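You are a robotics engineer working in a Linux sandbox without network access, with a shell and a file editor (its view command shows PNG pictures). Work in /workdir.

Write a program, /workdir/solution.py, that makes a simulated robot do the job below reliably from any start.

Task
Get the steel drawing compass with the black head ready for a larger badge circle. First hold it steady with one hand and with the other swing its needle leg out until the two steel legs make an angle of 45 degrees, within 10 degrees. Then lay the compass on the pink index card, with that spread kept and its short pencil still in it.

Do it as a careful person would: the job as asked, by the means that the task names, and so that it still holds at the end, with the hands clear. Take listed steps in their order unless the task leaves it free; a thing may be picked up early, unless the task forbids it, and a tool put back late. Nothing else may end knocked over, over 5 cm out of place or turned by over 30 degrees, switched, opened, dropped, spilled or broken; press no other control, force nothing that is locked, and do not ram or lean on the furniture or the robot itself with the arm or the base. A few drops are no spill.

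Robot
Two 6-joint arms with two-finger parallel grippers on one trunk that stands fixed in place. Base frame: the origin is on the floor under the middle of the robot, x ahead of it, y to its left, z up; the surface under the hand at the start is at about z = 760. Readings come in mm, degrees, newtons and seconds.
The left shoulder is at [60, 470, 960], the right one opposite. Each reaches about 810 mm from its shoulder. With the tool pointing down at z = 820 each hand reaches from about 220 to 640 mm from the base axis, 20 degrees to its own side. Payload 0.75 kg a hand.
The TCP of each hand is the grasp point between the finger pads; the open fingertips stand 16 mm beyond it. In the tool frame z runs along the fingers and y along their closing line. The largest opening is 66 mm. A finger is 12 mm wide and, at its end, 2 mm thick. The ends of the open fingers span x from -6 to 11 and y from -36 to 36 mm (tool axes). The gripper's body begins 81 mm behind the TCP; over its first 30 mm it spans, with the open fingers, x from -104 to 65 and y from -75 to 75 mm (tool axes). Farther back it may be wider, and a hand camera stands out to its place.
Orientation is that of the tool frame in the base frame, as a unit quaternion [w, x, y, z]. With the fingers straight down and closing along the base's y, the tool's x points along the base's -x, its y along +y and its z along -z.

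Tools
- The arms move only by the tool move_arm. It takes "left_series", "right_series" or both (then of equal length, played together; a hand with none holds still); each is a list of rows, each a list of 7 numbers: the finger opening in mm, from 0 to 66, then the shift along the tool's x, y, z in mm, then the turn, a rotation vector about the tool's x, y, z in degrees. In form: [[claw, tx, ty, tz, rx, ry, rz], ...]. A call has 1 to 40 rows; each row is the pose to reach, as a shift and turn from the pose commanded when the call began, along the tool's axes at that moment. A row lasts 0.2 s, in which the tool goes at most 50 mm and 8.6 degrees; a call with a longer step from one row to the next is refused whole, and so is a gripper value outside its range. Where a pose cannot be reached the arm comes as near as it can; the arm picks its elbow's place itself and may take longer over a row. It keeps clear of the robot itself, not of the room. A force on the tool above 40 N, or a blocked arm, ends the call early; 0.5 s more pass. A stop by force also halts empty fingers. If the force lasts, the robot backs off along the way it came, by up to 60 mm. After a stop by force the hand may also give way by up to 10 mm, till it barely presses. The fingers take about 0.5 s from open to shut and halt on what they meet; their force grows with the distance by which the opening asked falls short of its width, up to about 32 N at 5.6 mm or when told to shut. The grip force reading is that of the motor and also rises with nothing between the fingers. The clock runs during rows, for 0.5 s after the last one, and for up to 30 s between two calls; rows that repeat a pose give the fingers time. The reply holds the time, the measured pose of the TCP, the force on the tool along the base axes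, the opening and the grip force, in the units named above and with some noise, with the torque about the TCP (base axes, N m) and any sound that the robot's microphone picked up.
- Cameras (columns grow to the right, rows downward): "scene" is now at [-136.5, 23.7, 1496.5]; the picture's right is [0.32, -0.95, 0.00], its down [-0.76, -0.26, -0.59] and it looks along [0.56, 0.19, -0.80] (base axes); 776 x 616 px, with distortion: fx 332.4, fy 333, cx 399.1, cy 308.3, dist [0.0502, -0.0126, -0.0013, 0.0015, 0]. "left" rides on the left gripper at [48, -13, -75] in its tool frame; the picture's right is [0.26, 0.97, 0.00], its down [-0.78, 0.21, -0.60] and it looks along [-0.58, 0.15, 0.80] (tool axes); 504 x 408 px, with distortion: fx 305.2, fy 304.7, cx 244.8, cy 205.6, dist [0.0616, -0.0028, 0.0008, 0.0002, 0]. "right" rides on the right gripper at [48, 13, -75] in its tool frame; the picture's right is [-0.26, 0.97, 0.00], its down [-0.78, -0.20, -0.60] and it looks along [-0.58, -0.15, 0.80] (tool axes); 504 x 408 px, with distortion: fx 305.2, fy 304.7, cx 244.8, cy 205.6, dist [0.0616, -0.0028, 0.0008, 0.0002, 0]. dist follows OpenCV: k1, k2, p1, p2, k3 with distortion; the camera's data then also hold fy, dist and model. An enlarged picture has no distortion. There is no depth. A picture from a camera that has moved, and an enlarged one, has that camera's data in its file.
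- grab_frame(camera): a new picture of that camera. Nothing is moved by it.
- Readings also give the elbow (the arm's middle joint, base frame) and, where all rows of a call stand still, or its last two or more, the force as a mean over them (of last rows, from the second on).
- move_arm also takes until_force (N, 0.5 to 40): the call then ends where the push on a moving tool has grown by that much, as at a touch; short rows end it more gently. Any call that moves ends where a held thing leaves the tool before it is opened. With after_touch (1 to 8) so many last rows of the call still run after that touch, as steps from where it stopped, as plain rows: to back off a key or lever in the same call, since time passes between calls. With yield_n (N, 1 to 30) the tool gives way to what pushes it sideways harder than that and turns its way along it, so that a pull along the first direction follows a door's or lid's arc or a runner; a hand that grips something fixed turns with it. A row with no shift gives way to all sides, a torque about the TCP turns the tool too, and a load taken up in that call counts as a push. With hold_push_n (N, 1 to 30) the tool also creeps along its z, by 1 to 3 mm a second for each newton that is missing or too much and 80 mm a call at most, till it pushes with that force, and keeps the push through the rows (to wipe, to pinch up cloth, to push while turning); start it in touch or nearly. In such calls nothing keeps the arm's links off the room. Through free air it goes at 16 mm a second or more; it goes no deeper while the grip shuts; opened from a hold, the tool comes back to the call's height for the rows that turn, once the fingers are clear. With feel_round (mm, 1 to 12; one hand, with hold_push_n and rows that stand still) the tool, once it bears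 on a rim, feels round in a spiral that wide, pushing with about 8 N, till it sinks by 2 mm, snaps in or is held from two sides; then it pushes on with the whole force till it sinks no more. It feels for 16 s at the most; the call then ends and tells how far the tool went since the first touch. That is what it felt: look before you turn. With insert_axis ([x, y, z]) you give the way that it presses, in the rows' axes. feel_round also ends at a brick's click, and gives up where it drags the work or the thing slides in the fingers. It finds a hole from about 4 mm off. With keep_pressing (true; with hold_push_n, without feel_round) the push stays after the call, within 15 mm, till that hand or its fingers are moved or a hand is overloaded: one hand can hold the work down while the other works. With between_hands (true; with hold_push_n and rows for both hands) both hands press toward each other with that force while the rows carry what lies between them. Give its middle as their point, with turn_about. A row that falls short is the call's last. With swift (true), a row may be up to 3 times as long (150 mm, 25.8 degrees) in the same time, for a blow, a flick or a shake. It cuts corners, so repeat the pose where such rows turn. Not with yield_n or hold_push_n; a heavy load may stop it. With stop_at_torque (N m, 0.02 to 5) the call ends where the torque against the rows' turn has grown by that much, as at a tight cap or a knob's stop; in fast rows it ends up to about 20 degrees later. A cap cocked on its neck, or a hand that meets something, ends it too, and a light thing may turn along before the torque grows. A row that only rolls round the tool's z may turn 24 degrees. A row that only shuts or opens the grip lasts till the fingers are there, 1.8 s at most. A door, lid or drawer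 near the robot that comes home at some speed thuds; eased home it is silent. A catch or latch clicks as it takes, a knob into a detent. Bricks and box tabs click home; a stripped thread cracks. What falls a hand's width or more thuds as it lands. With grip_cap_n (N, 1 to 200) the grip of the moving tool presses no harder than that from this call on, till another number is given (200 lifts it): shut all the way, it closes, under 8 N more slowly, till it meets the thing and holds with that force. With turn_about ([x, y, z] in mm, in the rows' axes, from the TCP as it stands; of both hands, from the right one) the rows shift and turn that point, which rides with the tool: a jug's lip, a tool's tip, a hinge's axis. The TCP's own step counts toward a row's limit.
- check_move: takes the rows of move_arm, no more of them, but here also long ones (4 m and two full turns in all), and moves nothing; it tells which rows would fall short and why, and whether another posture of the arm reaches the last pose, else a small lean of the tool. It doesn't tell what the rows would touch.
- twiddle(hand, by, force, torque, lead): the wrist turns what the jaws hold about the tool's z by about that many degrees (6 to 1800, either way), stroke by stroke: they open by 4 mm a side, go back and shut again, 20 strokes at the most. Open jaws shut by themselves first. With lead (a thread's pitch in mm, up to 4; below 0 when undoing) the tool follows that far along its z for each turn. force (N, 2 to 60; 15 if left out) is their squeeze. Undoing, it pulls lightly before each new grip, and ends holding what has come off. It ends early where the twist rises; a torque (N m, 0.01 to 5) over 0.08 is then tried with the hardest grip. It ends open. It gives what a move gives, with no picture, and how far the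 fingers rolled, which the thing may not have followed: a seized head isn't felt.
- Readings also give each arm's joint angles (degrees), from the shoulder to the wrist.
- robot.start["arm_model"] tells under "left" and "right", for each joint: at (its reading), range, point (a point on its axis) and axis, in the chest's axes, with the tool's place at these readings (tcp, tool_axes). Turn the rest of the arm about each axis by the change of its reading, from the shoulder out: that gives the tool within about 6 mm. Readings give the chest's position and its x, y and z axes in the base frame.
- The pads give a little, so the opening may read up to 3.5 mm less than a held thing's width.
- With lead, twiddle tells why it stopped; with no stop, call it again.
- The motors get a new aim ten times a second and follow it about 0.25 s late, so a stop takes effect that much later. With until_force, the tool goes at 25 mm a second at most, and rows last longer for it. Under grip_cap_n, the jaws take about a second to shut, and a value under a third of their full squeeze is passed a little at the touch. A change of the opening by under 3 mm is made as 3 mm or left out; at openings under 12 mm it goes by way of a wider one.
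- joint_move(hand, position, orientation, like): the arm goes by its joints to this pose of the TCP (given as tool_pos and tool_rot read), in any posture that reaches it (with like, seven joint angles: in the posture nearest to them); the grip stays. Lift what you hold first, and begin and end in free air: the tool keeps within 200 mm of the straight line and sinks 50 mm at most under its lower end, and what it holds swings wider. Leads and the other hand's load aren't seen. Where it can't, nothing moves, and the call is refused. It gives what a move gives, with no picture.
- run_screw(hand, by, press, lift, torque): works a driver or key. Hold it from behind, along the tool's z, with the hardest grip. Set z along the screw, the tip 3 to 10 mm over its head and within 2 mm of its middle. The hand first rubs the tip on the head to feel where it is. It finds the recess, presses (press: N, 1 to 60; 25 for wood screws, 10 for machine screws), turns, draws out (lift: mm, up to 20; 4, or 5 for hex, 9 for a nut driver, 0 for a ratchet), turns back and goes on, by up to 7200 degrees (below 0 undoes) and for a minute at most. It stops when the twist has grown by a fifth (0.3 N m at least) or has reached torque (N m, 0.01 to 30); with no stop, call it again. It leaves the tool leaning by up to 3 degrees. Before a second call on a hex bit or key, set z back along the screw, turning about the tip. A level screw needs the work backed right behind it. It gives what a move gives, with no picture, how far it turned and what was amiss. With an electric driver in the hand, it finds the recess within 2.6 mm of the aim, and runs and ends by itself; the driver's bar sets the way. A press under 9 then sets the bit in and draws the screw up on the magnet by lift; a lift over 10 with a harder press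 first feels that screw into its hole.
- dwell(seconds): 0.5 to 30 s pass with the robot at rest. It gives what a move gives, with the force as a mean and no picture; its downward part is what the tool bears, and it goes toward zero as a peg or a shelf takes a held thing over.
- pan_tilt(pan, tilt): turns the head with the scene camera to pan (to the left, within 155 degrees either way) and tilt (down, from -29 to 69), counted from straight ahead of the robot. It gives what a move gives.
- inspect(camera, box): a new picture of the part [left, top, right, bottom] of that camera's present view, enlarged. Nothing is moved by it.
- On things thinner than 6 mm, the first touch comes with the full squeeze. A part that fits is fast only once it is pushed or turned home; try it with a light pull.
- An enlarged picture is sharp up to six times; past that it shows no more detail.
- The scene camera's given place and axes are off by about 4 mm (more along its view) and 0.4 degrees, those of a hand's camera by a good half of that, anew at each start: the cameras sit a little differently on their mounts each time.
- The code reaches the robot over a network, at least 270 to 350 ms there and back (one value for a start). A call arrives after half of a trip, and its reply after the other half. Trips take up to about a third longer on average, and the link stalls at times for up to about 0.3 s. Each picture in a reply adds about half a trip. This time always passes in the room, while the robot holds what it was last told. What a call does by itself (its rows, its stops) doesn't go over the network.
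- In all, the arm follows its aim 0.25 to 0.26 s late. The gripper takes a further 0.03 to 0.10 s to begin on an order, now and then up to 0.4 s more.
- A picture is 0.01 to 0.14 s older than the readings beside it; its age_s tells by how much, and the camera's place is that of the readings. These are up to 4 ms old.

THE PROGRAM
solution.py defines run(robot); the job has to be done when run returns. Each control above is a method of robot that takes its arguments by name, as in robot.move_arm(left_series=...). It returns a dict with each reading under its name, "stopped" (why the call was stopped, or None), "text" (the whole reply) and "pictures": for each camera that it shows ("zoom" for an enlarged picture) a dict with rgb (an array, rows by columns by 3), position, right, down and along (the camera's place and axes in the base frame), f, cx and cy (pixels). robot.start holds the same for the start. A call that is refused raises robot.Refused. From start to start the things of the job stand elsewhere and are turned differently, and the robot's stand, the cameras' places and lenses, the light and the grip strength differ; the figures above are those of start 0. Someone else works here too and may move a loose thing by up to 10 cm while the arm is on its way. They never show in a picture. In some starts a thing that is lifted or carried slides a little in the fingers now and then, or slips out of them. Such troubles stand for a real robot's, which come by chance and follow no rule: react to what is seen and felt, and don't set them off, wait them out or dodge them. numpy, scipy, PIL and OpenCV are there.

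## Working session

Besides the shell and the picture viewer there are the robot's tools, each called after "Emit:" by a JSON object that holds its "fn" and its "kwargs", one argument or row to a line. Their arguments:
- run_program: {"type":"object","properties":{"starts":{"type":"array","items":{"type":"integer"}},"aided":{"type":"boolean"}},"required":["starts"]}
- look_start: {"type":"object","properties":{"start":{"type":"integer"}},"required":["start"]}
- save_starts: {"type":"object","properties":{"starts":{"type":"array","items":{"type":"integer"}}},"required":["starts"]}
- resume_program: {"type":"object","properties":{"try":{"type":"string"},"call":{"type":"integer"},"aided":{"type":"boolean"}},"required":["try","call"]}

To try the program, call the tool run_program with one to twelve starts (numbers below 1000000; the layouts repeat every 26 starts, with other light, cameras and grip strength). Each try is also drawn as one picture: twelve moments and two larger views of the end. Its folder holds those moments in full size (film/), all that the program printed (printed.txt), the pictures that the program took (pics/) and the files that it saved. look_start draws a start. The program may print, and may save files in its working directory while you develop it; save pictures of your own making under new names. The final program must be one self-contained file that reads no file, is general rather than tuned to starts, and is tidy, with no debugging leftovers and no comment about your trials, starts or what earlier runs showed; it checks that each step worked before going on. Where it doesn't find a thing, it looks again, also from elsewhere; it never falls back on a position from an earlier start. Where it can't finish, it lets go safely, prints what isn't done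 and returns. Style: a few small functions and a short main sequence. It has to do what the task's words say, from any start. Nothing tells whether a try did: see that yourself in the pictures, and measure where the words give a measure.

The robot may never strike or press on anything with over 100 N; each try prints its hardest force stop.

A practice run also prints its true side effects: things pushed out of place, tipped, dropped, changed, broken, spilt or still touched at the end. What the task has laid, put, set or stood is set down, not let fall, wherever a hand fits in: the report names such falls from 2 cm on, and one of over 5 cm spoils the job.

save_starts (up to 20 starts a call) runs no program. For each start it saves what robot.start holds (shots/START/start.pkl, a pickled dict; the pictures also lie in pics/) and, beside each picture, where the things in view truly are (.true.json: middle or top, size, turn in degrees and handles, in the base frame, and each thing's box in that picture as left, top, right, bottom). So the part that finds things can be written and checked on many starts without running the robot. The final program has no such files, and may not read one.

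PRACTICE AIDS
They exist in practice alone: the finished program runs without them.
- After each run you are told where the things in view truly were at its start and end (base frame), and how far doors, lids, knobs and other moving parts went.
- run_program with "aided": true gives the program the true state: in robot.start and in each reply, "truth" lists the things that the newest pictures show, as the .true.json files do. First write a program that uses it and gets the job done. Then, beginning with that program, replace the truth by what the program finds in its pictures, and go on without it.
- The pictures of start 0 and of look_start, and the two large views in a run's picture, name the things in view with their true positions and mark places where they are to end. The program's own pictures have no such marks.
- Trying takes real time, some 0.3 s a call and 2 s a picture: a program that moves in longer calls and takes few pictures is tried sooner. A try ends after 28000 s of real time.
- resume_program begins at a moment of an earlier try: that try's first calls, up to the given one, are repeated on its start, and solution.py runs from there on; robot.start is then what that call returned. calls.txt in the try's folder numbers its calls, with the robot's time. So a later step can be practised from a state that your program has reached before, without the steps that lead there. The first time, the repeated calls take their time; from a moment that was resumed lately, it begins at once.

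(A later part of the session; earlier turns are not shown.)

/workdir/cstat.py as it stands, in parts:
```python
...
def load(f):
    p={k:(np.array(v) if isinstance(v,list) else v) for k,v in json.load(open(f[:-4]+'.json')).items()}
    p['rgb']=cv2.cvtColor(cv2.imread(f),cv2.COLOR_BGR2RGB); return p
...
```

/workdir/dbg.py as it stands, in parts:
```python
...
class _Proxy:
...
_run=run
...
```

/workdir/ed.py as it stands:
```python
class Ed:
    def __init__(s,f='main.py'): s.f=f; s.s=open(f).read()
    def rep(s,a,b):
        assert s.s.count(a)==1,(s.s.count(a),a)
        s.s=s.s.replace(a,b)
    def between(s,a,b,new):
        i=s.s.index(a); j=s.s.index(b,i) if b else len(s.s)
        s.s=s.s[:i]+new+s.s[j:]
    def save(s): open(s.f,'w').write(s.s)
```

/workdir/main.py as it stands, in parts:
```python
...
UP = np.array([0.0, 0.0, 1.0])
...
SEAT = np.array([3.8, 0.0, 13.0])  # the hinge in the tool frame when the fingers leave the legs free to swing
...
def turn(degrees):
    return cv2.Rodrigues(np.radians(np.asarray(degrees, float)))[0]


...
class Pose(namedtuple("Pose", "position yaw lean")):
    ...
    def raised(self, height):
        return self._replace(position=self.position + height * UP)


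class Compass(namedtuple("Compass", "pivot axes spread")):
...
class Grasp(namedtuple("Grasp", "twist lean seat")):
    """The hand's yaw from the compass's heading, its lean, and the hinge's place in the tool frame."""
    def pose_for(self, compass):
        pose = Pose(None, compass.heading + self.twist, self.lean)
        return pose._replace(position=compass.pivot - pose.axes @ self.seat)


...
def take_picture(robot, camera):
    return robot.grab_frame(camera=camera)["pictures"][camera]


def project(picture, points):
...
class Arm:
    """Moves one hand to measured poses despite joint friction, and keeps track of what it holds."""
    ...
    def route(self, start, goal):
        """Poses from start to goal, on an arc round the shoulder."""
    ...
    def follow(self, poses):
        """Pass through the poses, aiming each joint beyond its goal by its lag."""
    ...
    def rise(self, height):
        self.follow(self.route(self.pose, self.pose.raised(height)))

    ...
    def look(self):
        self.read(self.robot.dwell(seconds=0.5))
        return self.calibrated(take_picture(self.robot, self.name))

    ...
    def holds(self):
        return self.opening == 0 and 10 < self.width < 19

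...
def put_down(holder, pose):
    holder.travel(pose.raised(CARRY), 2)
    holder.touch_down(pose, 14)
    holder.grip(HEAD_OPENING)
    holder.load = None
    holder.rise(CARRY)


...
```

View /tmp/c1.png

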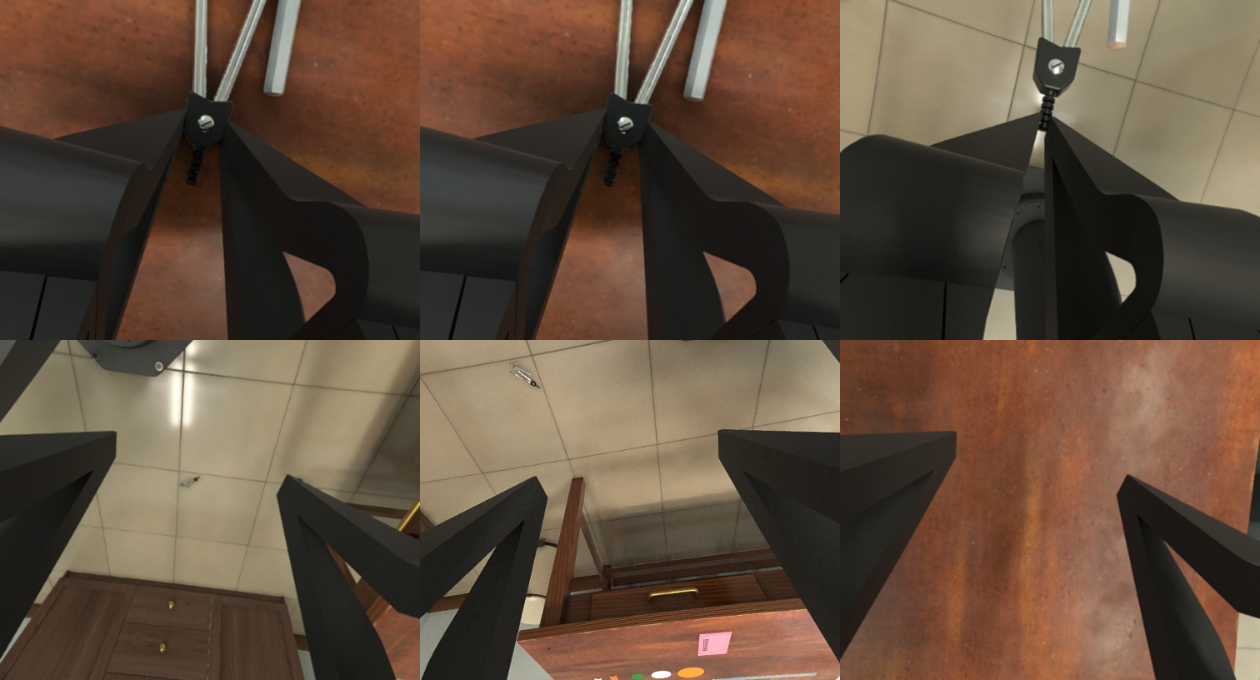

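```bash
cd /workdir && python - <<'EOF'
import cv2,numpy as np,glob
ims=[]
for s in (31001,31006,31009,31012,31013,31016,31019,31022,31026,31028,31030):
    f=sorted(glob.glob(f'runs/029_start{s}/pics/*_zoom.png'))[-1]
    im=cv2.imread(f); h,w=im.shape[:2]; im=cv2.resize(im[h//5:4*h//5,w//5:4*w//5],(300,238)); cv2.putText(im,str(s),(5,18),0,.6,(255,255,255),2); ims.append(im)
im=cv2.resize(cv2.imread('runs/029_start31024/pics/172_zoom.png'),(300,238)); ims.append(im)
cv2.imwrite('/tmp/c1.png',np.vstack([np.hstack(ims[i:i+4]) for i in (0,4,8)]))
EOF
grep -n "holds\|\.load\b" main.py
```

```text
3:One hand holds the compass by its head a little above the desk. The other lowers a finger between
377:    """Moves one hand to measured poses despite joint friction, and keeps track of what it holds."""
386:        self.load = self.grasp = self.origin = self.other = None
505:        """Sink towards the pose in small steps until the desk holds the fingertips back, then ease the press."""
550:    def holds(self):
554:        return Compass(self.pose.position + self.axes @ self.load.pivot, self.axes @ self.load.axes, self.load.spread)
558:        self.load = Compass(seat, self.axes.T @ compass.axes, compass.spread)
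563:        return (self.load.pivot - SEAT) @ self.load.axes[:, 0]
568:        if compass is None or not self.holds():
706:    """Take the compass by its head, anew if it sits badly, and lift it. Returns the arm that holds it."""
737:    while way * (TARGET_SPREAD - holder.load.spread) > 2.5 and swinger.opening > 8:
738:        swinger.grip(max(swinger.opening - np.clip(abs(TARGET_SPREAD - holder.load.spread), 3.5, 20), 5))
779:    holder.load = None
785:    for arm in sorted(arms, key=Arm.holds):
787:            if arm.holds():
810:    if held_square and not holder.load.is_spread(6):
812:    if held_square and holder.load.is_spread(6):
```

View /tmp/c1.png

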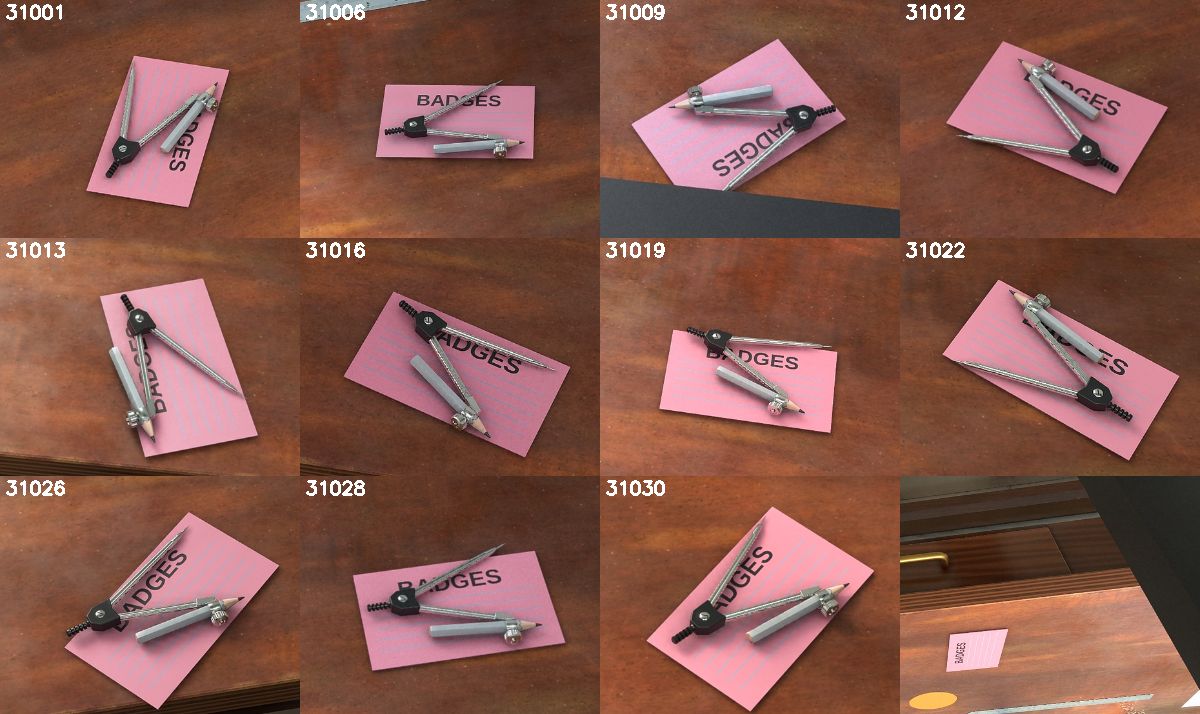

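```bash
cd /workdir && cat > e6.py <<'EOF'
from ed import Ed
e=Ed()
e.rep('''    def holds(self):
        return self.opening == 0 and 10 < self.width < 19

''','')
e.rep('if compass is None or not self.holds():','if compass is None or not 10 < self.width < 19:')
e.rep('''    """Withdraw an empty hand first, then lay a held compass back where it was taken."""
    for arm in sorted(arms, key=Arm.holds):
        try:
            if arm.holds():
''','''    """Withdraw an open hand first. A shut one may hold the compass, so it opens only back down on the desk."""
    for arm in sorted(arms, key=lambda arm: -arm.opening):
        try:
            if arm.opening == 0:
''')
e.save()
EOF
python e6.py; cat main.py dbg.py > solution.py; cat >> solution.py <<'EOF'
_survey=survey
def survey(robot,arms,*a):
    if not _S.get('set'):
        _S['set']=1; l=arms[0]; l.opening=0.0; print('width',l.width,l.pose)
        l.origin=Grasp(7,30.,SEAT).pose_for(Compass(np.array([495,679,768.]),turn(UP*27.5),20))
    return _survey(robot,arms,*a)
def run(robot):
    p=_Proxy(robot); p.start=dict(robot.start); print([k for k in p.start if 'pan' in k])
    p.start['pictures']={c:take_picture(robot,c) for c in ('left','right')}
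    p.start.setdefault('head pan, tilt',(40,40))
    _run(p)
EOF
python -c "import solution"; rm -f log.txt
```

```text
(no output)
```

Emit:
{"fn": "resume_program", "kwargs": {
  "try": "029_start31024",
  "call": 46
}}

```text
start 31024: the program ran to its end; ended at 263 s after 116 calls; force stops 0; side effects: compass on the floor; compass pencil on the floor; compass was dropped, not set down; picture: runs/030_start31024/film.png
truly, at the start (base frame, mm): drawing compass middle [534.0, 685.0, 765.0], turned -45.0 degrees; index card middle [679.0, 430.0, 761.0], turned -136.0 degrees; compass head middle [495.0, 679.0, 765.0], turned to 11.8 degrees (shut 0.0, open 48.0); short pencil middle [552.0, 685.0, 766.0], turned 30.0 degrees
truly, at the end (base frame, mm): drawing compass middle [452.0, 231.0, 5.0], turned -54.0 degrees; compass needle leg middle [428.0, 267.0, 4.0], turned to 59.3 degrees (shut 6.0, open 90.0); index card middle [679.0, 430.0, 761.0], turned -136.0 degrees
truly, parts that move: compass head turns from 0 (shut) to 48 (open) degrees: 11.8 at the start, 11.8 to 11.9 on the way, 11.9 at the end; left table drawer slides from 0 (shut) to 300 (open) mm: 0 at the start, 0 to 0 on the way, 0 at the end; right table drawer slides from 0 (shut) to 300 (open) mm: 0 at the start, 0 to 0 on the way, 0 at the end; glue stick knob turns from 0 (shut) to 180 (open) degrees: -0 at the start, -0 to -0 on the way, -0 at the end; compass needle leg turns from 6 (shut) to 90 (open) degrees: 23.8 at the start, 23.8 to 59.3 on the way, 59.3 at the end; compass clamp nut turns from 0 (shut) to 180 (open) degrees: 0 at the start, 0 to 0 on the way, 0 at the end
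['head pan, tilt']
width 3.4 Pose(position=array([ 341.3, -115.8,  805.9]), yaw=np.float64(-44.004885606814184), lean=np.float64(29.7113052189766))
While clearing the hands: the left hand stopped short: stopped in row 20 (left hand): the held thing left the tool; the commanded pose is now the measured one
Not done: the compass with its pencil and the card were not both found
```

```bash
cd /workdir; head -12 runs/030_start31024/log.txt | cut -c1-260; ls runs/030_start31024/film runs/030_start31024/pics | head -24 | tr '\n' ' '; python - <<'EOF'
import json
T=json.load(open('/workdir/shots/6/pics/000_scene.true.json'))
print([t for t in T['things'] if 'drawer' in t['name']][0])
EOF
```

```text
  SHIFT [-3.3 -2.   7.4]
== survey call 0 t 0
== clear_hands call 0 t 0
== put_down call 0 t 0
    1 74.8 ml [585.3 387.4 797.3] q [  11   34   98  -16   21 -149] F [-5  2  0] w 0.0 stopped in row 20 (left hand): the held thing left the tool; the commanded pose is now the measured one ['heard: thud, thud']
    2 75.8 jl [584.3 387.4 795.8] q [  11   34   98  -16   21 -150] F [ 4 -1  6] w 0.0  
!! SETBACK the left hand stopped short: stopped in row 20 (left hand): the held thing left the tool; the commanded pose is now the measured one
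  CARD 004_scene None
== clear_hands call 4 t 77.1
    5 81.7 mr [ 300.8 -152.4  980.3] q [53  9 94  0 77  0] F [-5 -8 -1] w 66.0  
    6 82.7 jr [ 300.  -151.3  979.4] q [53  9 94  0 77  0] F [1 1 6] w 66.0  
== put_down call 6 t 82.7
runs/030_start31024/film: 00_0s.png 01_22s.png 02_44s.png 03_62s.png 04_77s.png 05_98s.png 06_113s.png 07_140s.png 08_168s.png 09_191s.png 10_228s.png 11_263s.png  runs/030_start31024/pics: 059_left.json 059_left.png 060_right.json 060_right.png 065_scene.json 065_scene.png 093_scene.json 093_scene.png 100_scene.json {'name': 'left table drawer', 'centre': [351.0, 860.0, 665.0], 'handles': [[207.0, 716.0, 682.0]], 'moves': 'slides', 'axis': [-0.71, -0.71, 0.0], 'now': 0.0, 'shut_open': [0.0, 300.0], 'box': [147, 377, 310, 435]}
```

```bash
cd /workdir && cat main.py dbg.py > solution.py; cat >> solution.py <<'EOF'
def run(robot):
    p=_Proxy(robot); p.start=dict(robot.start)
    p.start['pictures']={c:take_picture(robot,c) for c in ('left','right')}
    l=Arm(p,'left'); l.opening=0.0
    o=Grasp(7,30.,SEAT).pose_for(Compass(np.array([495,679,768.]),turn(UP*27.5),20))
    def shot():
        l.look(); pic=take_picture(robot,'scene'); c=np.clip(project(pic,l.pose.position)-[65,52],0,[640,500])
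        robot.inspect(camera='scene',box=np.r_[c,c+[130,104]].astype(int).tolist()); print(l.pose.position.round(),l.width)
    shot(); l.rise(70); shot()
    r=l.route(l.pose,o.raised(100))
    try:
        l.follow(r[:len(r)//2]); shot(); l.follow(r[len(r)//2:]); shot()
        put_down(l,o); shot()
    except Setback as e: print(e,l.pose.position)
EOF
python -c "import solution"; rm -f log.txt
```

```text
(no output)
```

Emit:
{"fn": "resume_program", "kwargs": {
  "try": "029_start31024",
  "call": 46
}}

```text
start 31024: the program ran to its end; ended at 111 s after 43 calls; force stops 0; side effects: none; picture: runs/031_start31024/film.png
truly, at the start (base frame, mm): drawing compass middle [534.0, 685.0, 765.0], turned -45.0 degrees; index card middle [679.0, 430.0, 761.0], turned -136.0 degrees; compass head middle [495.0, 679.0, 765.0], turned to 11.8 degrees (shut 0.0, open 48.0); short pencil middle [552.0, 685.0, 766.0], turned 30.0 degrees
truly, at the end (base frame, mm): drawing compass middle [547.0, 713.0, 765.0], turned -32.0 degrees; compass needle leg middle [534.0, 730.0, 764.0], turned to 23.8 degrees (shut 6.0, open 90.0); index card middle [679.0, 430.0, 761.0], turned -136.0 degrees; compass head middle [510.0, 698.0, 765.0], turned to 11.9 degrees (shut 0.0, open 48.0); short pencil middle [565.0, 716.0, 766.0], turned 43.0 degrees; left table drawer middle [351.0, 860.0, 665.0], slid to 0.0 (shut 0.0, open 300.0); steel ruler middle [762.0, 739.0, 760.0], turned -45.0 degrees; drawing sheet middle [474.0, 994.0, 760.0], its own corners [[295.0, 1030.0, 760.0], [500.0, 814.0, 760.0], [652.0, 959.0, 760.0], [448.0, 1174.0, 760.0]], 100% lying open; sketch pen middle [789.0, 890.0, 765.0], turned 47.0 degrees; pen cap middle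 [831.0, 852.0, 765.0], turned 47.0 degrees; large paper disc middle [856.0, 523.0, 760.0], its own corners [[816.0, 523.0, 760.0], [856.0, 484.0, 760.0], [895.0, 523.0, 760.0], [856.0, 564.0, 760.0]], 100% lying open; sketch pen middle [813.0, 908.0, 765.0], turned 42.0 degrees; right table drawer middle [789.0, 422.0, 665.0], slid to 0.0 (shut 0.0, open 300.0); pen cap middle [851.0, 866.0, 765.0], turned 42.0 degrees; long pencil middle [590.0, 1085.0, 764.0], turned -41.0 degrees; sketch pen middle [843.0, 933.0, 765.0], turned 46.0 degrees
truly, parts that move: compass head turns from 0 (shut) to 48 (open) degrees: 11.8 at the start, 11.8 to 11.9 on the way, 11.9 at the end; compass needle leg turns from 6 (shut) to 90 (open) degrees: 23.8 at the start, 23.8 to 23.8 on the way, 23.8 at the end; compass clamp nut turns from 0 (shut) to 180 (open) degrees: 0 at the start, 0 to 0 on the way, 0 at the end; right table drawer slides from 0 (shut) to 300 (open) mm: 0 at the start, 0 to 0 on the way, 0 at the end; left table drawer slides from 0 (shut) to 300 (open) mm: 0 at the start, 0 to 0 on the way, 0 at the end
[ 341. -116.  806.] 3.4
[ 340. -113.  874.] 3.4
[580. 267. 867.] 3.4
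[485. 666. 855.] 3.4
[492. 659. 809.] 29.6
```

```bash
cd /workdir && python - <<'EOF'
import cv2,numpy as np,glob
d='runs/031_start31024/pics/'
L=sorted(glob.glob(d+'*_left.png'))[1:5]; Z=sorted(glob.glob(d+'*_zoom.png'))[:4]
cv2.imwrite('/tmp/c1.png',np.vstack([np.hstack([cv2.resize(cv2.imread(f),(320,256)) for f in X]) for X in (L,Z)]))
EOF
```

```text
(no output)
```

View /tmp/c1.png

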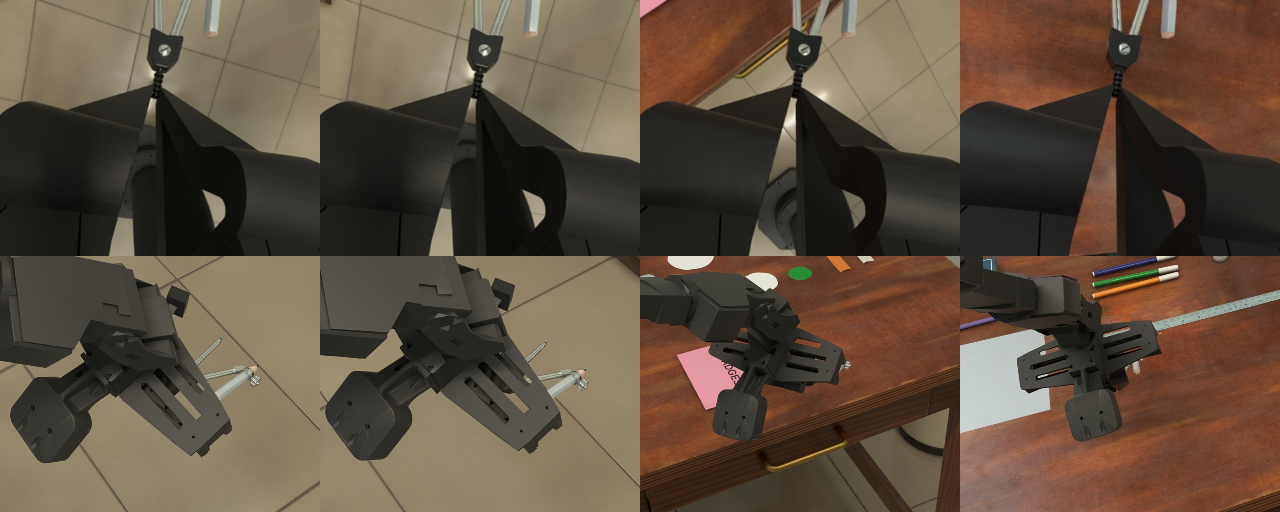

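```bash
cd /workdir && wc -l main.py && sed -n 1,300p main.py
```

```text
829 main.py
"""Spread the steel drawing compass with two hands, then lay it on the pink index card.

One hand holds the compass by its head a little above the desk. The other lowers a finger between
the legs and swings the needle leg out by closing its gripper. Units: mm and degrees, base frame.
"""
from collections import namedtuple
from itertools import product

import cv2
import numpy as np
from numpy.linalg import norm
from scipy.ndimage import gaussian_filter1d
from scipy.spatial.transform import Rotation

UP = np.array([0.0, 0.0, 1.0])
DESK_Z = 760.0
TARGET_SPREAD = 45.0
HOVER, CARRY = 80.0, 30.0
HOLD_LEAN = 30.0
HEAD_OPENING = 30.0
SEAT = np.array([3.8, 0.0, 13.0])  # the hinge in the tool frame when the fingers leave the legs free to swing
CARD_HALF = np.array([63.5, 38.0])
SEARCH_AREA = np.array([500.0, 0.0, DESK_Z]), (380, 900)
NEAR = (100, 100)  # how far someone may move a loose thing
REST_PLACES = (380.0, 385.0, 980.0), (300.0, 150.0, 980.0)
ATTEMPTS = 8

# The compass lies in its own x-y plane: hinge at the origin, legs along x, needle leg towards y.
# A part is a tapered bar from (x, y, half width) to (x, y, half width), round unless it has a
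# half height. Its side tells which leg it swings with.
Part = namedtuple("Part", "side start end half_height capped", defaults=(0.0, False))
DRAWN_SPREAD = 20.0
PARTS = {
    "needle leg": Part(1, (10, 4.2, 2.3), (66, 13.9, 1.8)),
    "needle": Part(1, (66, 13.9, 1.8), (76, 15.7, 1.1)),
    "pencil leg": Part(-1, (10, -4.7, 2.4), (55, -12.7, 2.3)),
    "pencil": Part(-1, (15.7, -23.8, 4), (64, -20.6, 4), capped=True),
    "nut": Part(-1, (67.5, -27, 5.3), (67.8, -30.4, 5.2)),
    "head": Part(0, (-3.5, 0, 7.8), (9, 0, 8), 4.0),
    "shoulder": Part(0, (-9.5, 0, 3.4), (-3.5, 0, 7.8), 4.0),
    "stem": Part(0, (-25.5, 0, 1.7), (-12, 0, 1.7), capped=True),
}
EXTREMES = [(0, -27, 0), (0, -3, 8), (1, 81, 16), (-1, 86, -20), (-1, 67, -32), (-1, 14, -27)]
PUSH_POINT = (1, 56.7, 12.2)
MIDDLE = np.array([28.0, -7.0, 0.0])
PIVOT_HEIGHT = 5.0

# The robot: link lengths, two edges of a shut finger and the gripper's corners (tool frame).
UPPER_ARM, FOREARM, HAND = 306.0, 300.0, 200.0
FINGER_EDGES = np.array([[[-2.7, 0.5, 16], [-13.4, 3.4, -14]], [[6.7, 3, 16], [12.9, 15.8, -14]]])
GRIPPER_CORNERS = np.array([(-104, -20, -92), (-104, 20, -92), *product((-22, 5), (-48, 48), (-20,))])
PLATFORM_X, PLATFORM_Z = 200.0, 835.0


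class Setback(Exception):
    """A step did not work; the hands are cleared and the desk is looked at again."""


# ---------------------------------------------------------------- geometry

def turn(degrees):
    return cv2.Rodrigues(np.radians(np.asarray(degrees, float)))[0]


def turn_of(axes):
    return Rotation.from_matrix(axes).as_rotvec(degrees=True)


def unit(vectors):
    return vectors / norm(vectors, axis=-1, keepdims=True)


def wrap(angle):
    return (angle + 180) % 360 - 180


def bearing(vector):
    return np.degrees(np.arctan2(vector[1], vector[0]))


def swung(side, x, y, spread):
    """A point of the drawn compass at another spread."""
    return turn(UP * side * (spread - DRAWN_SPREAD) / 2) @ [x, y, 0]


class Pose(namedtuple("Pose", "position yaw lean")):
    """A hand that points down, its camera side towards yaw, leaning back from there by lean."""

    @property
    def axes(self):
        return turn(UP * self.yaw) @ turn([0, -self.lean, 0]) * [1, -1, -1]

    def raised(self, height):
        return self._replace(position=self.position + height * UP)


class Compass(namedtuple("Compass", "pivot axes spread")):
    @property
    def heading(self):
        return bearing(self.axes[:, 0])

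    @property
    def middle(self):
        return self.pivot + self.axes @ MIDDLE

    @property
    def needle_side(self):
        return np.sign(self.axes[2, 2])

    def placed(self, pivot, heading):
        """The same compass lying level at another place."""
        return Compass(np.asarray(pivot, float), turn(UP * heading) * [1, self.needle_side, self.needle_side],
                       self.spread)

    def is_spread(self, within):
        return abs(self.spread - TARGET_SPREAD) <= within

    def span_on(self, card):
        """Least and greatest coordinates of the compass along the card's sides."""
        points = np.array([self.pivot + self.axes @ swung(*point, self.spread) for point in EXTREMES])
        points = ((points - card.centre) @ turn(UP * card.yaw))[:, :2]
        return points.min(axis=0), points.max(axis=0)

    def overhang(self, card):
        return (np.abs(self.span_on(card)) - CARD_HALF).max()


class Grasp(namedtuple("Grasp", "twist lean seat")):
    """The hand's yaw from the compass's heading, its lean, and the hinge's place in the tool frame."""

    def pose_for(self, compass):
        pose = Pose(None, compass.heading + self.twist, self.lean)
        return pose._replace(position=compass.pivot - pose.axes @ self.seat)


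Card = namedtuple("Card", "centre yaw")
Desk = namedtuple("Desk", "compass card free_spots")


# ---------------------------------------------------------------- pictures

def take_picture(robot, camera):
    return robot.grab_frame(camera=camera)["pictures"][camera]


def project(picture, points):
    offset = points - picture["position"]
    depth = np.maximum(offset @ picture["along"], 1.0)
    x, y = offset @ picture["right"] / depth, offset @ picture["down"] / depth
    k1, k2, p1, p2, k3 = picture.get("dist", np.zeros(5))
    r = np.minimum(x * x + y * y, 3.0)
    bulge = 1 + r * (k1 + r * (k2 + r * k3))
    u = x * bulge + 2 * p1 * x * y + p2 * (r + 2 * x * x)
    v = y * bulge + 2 * p2 * x * y + p1 * (r + 2 * y * y)
    return np.stack([picture["cx"] + picture["f"] * u, picture["cy"] + picture.get("fy", picture["f"]) * v], -1)


def sample(picture, image, points):
    pixels = project(picture, points).astype(np.float32)
    return cv2.remap(image, pixels, None, cv2.INTER_LINEAR, borderValue=np.nan)


def top_view(picture, image, centre, half, scale):
    """The image on a level grid round centre, and that grid."""
    x, y = (np.arange(-(h // scale), h // scale + 1) * scale for h in half)
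    grid = centre + np.stack(np.broadcast_arrays(x, y[:, None], 0.0), -1)
    return np.nan_to_num(sample(picture, image, grid)), grid


def channels(picture):
    return cv2.split(cv2.GaussianBlur(picture["rgb"].astype(np.float32), (0, 0), 0.7))


def warmth(picture):
    """High on wood and card, low on steel, black plastic and the fingers; and the red channel."""
    red, green, blue = channels(picture)
    return red - np.minimum(green, blue), red


def tint(picture, dark=0):
    """Warmth without the shadows. With dark above 0, dark ground stands out from the steel as well."""
    warm, red = warmth(picture)
    return (np.maximum(warm, 0) + dark) / (red + 20)


def pink_or_wood(picture):
    """From 1 where the picture is pink to -1 where it shows wood; 0 where it is neither."""
    red, green, blue = channels(picture)
    redness = red - green
    pinkness = np.clip(8 * (blue - green) / np.maximum(redness, 1) + 0.4, -1, 1)
    pink = (pinkness > 0) & (redness > 0.07 * red) & (redness < 0.52 * red) & (blue < red + 4)
    wood = (pinkness < 0) & (redness > 0.14 * red)
    return pinkness * ((pink | wood) & (redness > 12))


def best_matches(view, grid, stencils, count=1, penalty=0.0):
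    """Yield the grid point, stencil index and score of the best matches that lie apart."""
    best, which = np.full(view.shape, -np.inf), np.zeros(view.shape, int)
    for index, stencil in enumerate(stencils):
        score = cv2.filter2D(view, -1, stencil, borderType=cv2.BORDER_CONSTANT) - penalty
        which[score > best] = index
        best = np.maximum(best, score)
    for _ in range(count):
        cell = np.unravel_index(best.argmax(), best.shape)
        yield grid[cell], which[cell], best[cell]
        best[norm(grid - grid[cell], axis=-1) < 50] = -np.inf


def silhouette(polygons, scale):
    size = int(90 / scale)
    mask = np.zeros((2 * size + 1, 2 * size + 1), np.uint8)
    for corners in polygons:
        cv2.fillConvexPoly(mask, np.int32((corners[:, :2] / scale + size) * 16), 255, cv2.LINE_AA, 4)
    return mask.astype(np.float32) / 255


def find_edges(picture, image, points, normals, reach):
    """Along each normal: the offset of the image's sharpest rise, its height, and whether it is in view."""
    offsets = np.arange(-reach - 1.0, reach + 1.01, 0.2)
    profiles = sample(picture, image, points[:, None] + offsets[:, None] * normals[:, None])
    in_view = np.isfinite(profiles[:, np.abs(offsets) < 0.9]).all(axis=1)
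    rises = gaussian_filter1d(np.nan_to_num(profiles[:, 6:] - profiles[:, :-6]), 1.0, axis=1)
    offsets = offsets[3:-3]
    best = np.argmax(rises * np.exp(-0.35 * (offsets / reach) ** 2), axis=1)
    peak = np.maximum(rises, 1e-6) ** 2 * (np.abs(offsets - offsets[best, None]) < 0.7)
    return peak @ offsets / peak.sum(axis=1), rises[np.arange(len(best)), best], in_view


def robust_step(slopes, offsets, weights, drift, sigmas, scale):
    """A least-squares step that discounts outliers and keeps the drift from the first guess small."""
    step = np.zeros(len(sigmas))
    for _ in range(4):
        weighted = slopes.T * weights / (1 + ((offsets - slopes @ step) / scale) ** 2) / 0.6 ** 2
        step = np.linalg.solve(weighted @ slopes + np.diag(sigmas ** -2), weighted @ offsets - drift / sigmas ** 2)
    return step


def camera_shift(picture, position, axes, opening):
    """How far a hand camera sits from its given place, told by the fingers' outline; None if unclear."""
    warm, red = warmth(picture)
    background = np.maximum(warm / np.percentile(warm, 75) - 0.15, red / np.percentile(red, 75) - 0.65)
    background = np.clip(background / 0.35, 0, 1).astype(np.float32)
    points, normals = [], []
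    for side in (1, -1):
        edges = position + (FINGER_EDGES + [0, opening / 2, 0]) * [1, side, 1] @ axes.T
        for tip, root in edges:
            normal = unit(np.cross(root - tip, tip - picture["position"]))
            points += list(np.linspace(tip, root, 15)[1:])
            normals += [normal * np.sign(normal @ (tip + root - 2 * edges.mean(axis=(0, 1))))] * 14
    points, normals, shift = np.array(points), np.array(normals), np.zeros(3)
    for reach in (7, 5, 3, 2, 1, 1):
        offsets, rises, in_view = find_edges(picture, background, points + shift, normals, reach)
        weights = np.clip(2 * rises, 0, 1) ** 2 * in_view
        shift += robust_step(normals, offsets, weights, shift, np.full(3, 3.0), reach / 3)
    return -axes.T @ shift if np.mean((weights > 0.25) & (np.abs(offsets) < 0.5)) > 0.7 else None


# ---------------------------------------------------------------- the compass and the card in pictures

def bars(compass):
    """Yield each part's name, shape, two ends and the direction across it."""
    for name, part in PARTS.items():
        start, end = (compass.pivot + compass.axes @ swung(part.side, x, y, compass.spread)
                      for x, y, _ in (part.start, part.end))
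        yield name, part, start, end, np.cross(compass.axes[:, 2], unit(end - start))


def outline(compass, eye):
    """Points on the compass's outline as seen from eye, their outward normals and their parts' names."""
    up, points, normals, names = compass.axes[:, 2], [], [], []
    for name, part, start, end, across in bars(compass):
        share = np.linspace(0.1, 0.9, 3 + int(norm(end - start) / 3))[:, None]
        core, flare = start + share * (end - start), part.end[2] - part.start[2]
        width = part.start[2] + share * flare
        boxy = part.half_height > 0
        edges = [(core + boxy * width * out, end - start + flare * out, out, width * (not boxy), part.half_height)
                 for out in (across, -across)]
        if part.capped:
            rim = start + np.linspace(-0.4, 0.4, 4)[:, None] * part.start[2] * across
            edges.append((rim, across, start - end, 0, 0.9 * part.start[2]))
        for line, tangent, outward, radius, height in edges:
            normal = unit(np.cross(tangent, line - eye))
            normal *= np.sign(normal @ outward)[:, None]
            points += list(line + radius * normal + height * np.sign(normal @ up)[:, None] * up)
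            normals += list(normal)
            names += [name] * len(line)
    return np.array(points), np.array(normals), np.array(names)


def compass_stencil(compass, scale):
    shape = silhouette([np.array([start + part.start[2] * across, end + part.end[2] * across,
                                  end - part.end[2] * across, start - part.start[2] * across]) - compass.middle
                        for _, part, start, end, across in bars(compass)], scale)
    shape = cv2.GaussianBlur(shape / shape.sum(), (0, 0), 0.8 / scale)
    return shape - cv2.GaussianBlur(shape, (0, 0), 6 / scale)


def match_compass(picture, image, shapes, centre, half, scale, count=1):
    """The likeliest places of any of the shapes, as thin dips in the image, with their middle near centre."""
    view, grid = top_view(picture, image, centre, np.add(half, 70), scale)
```

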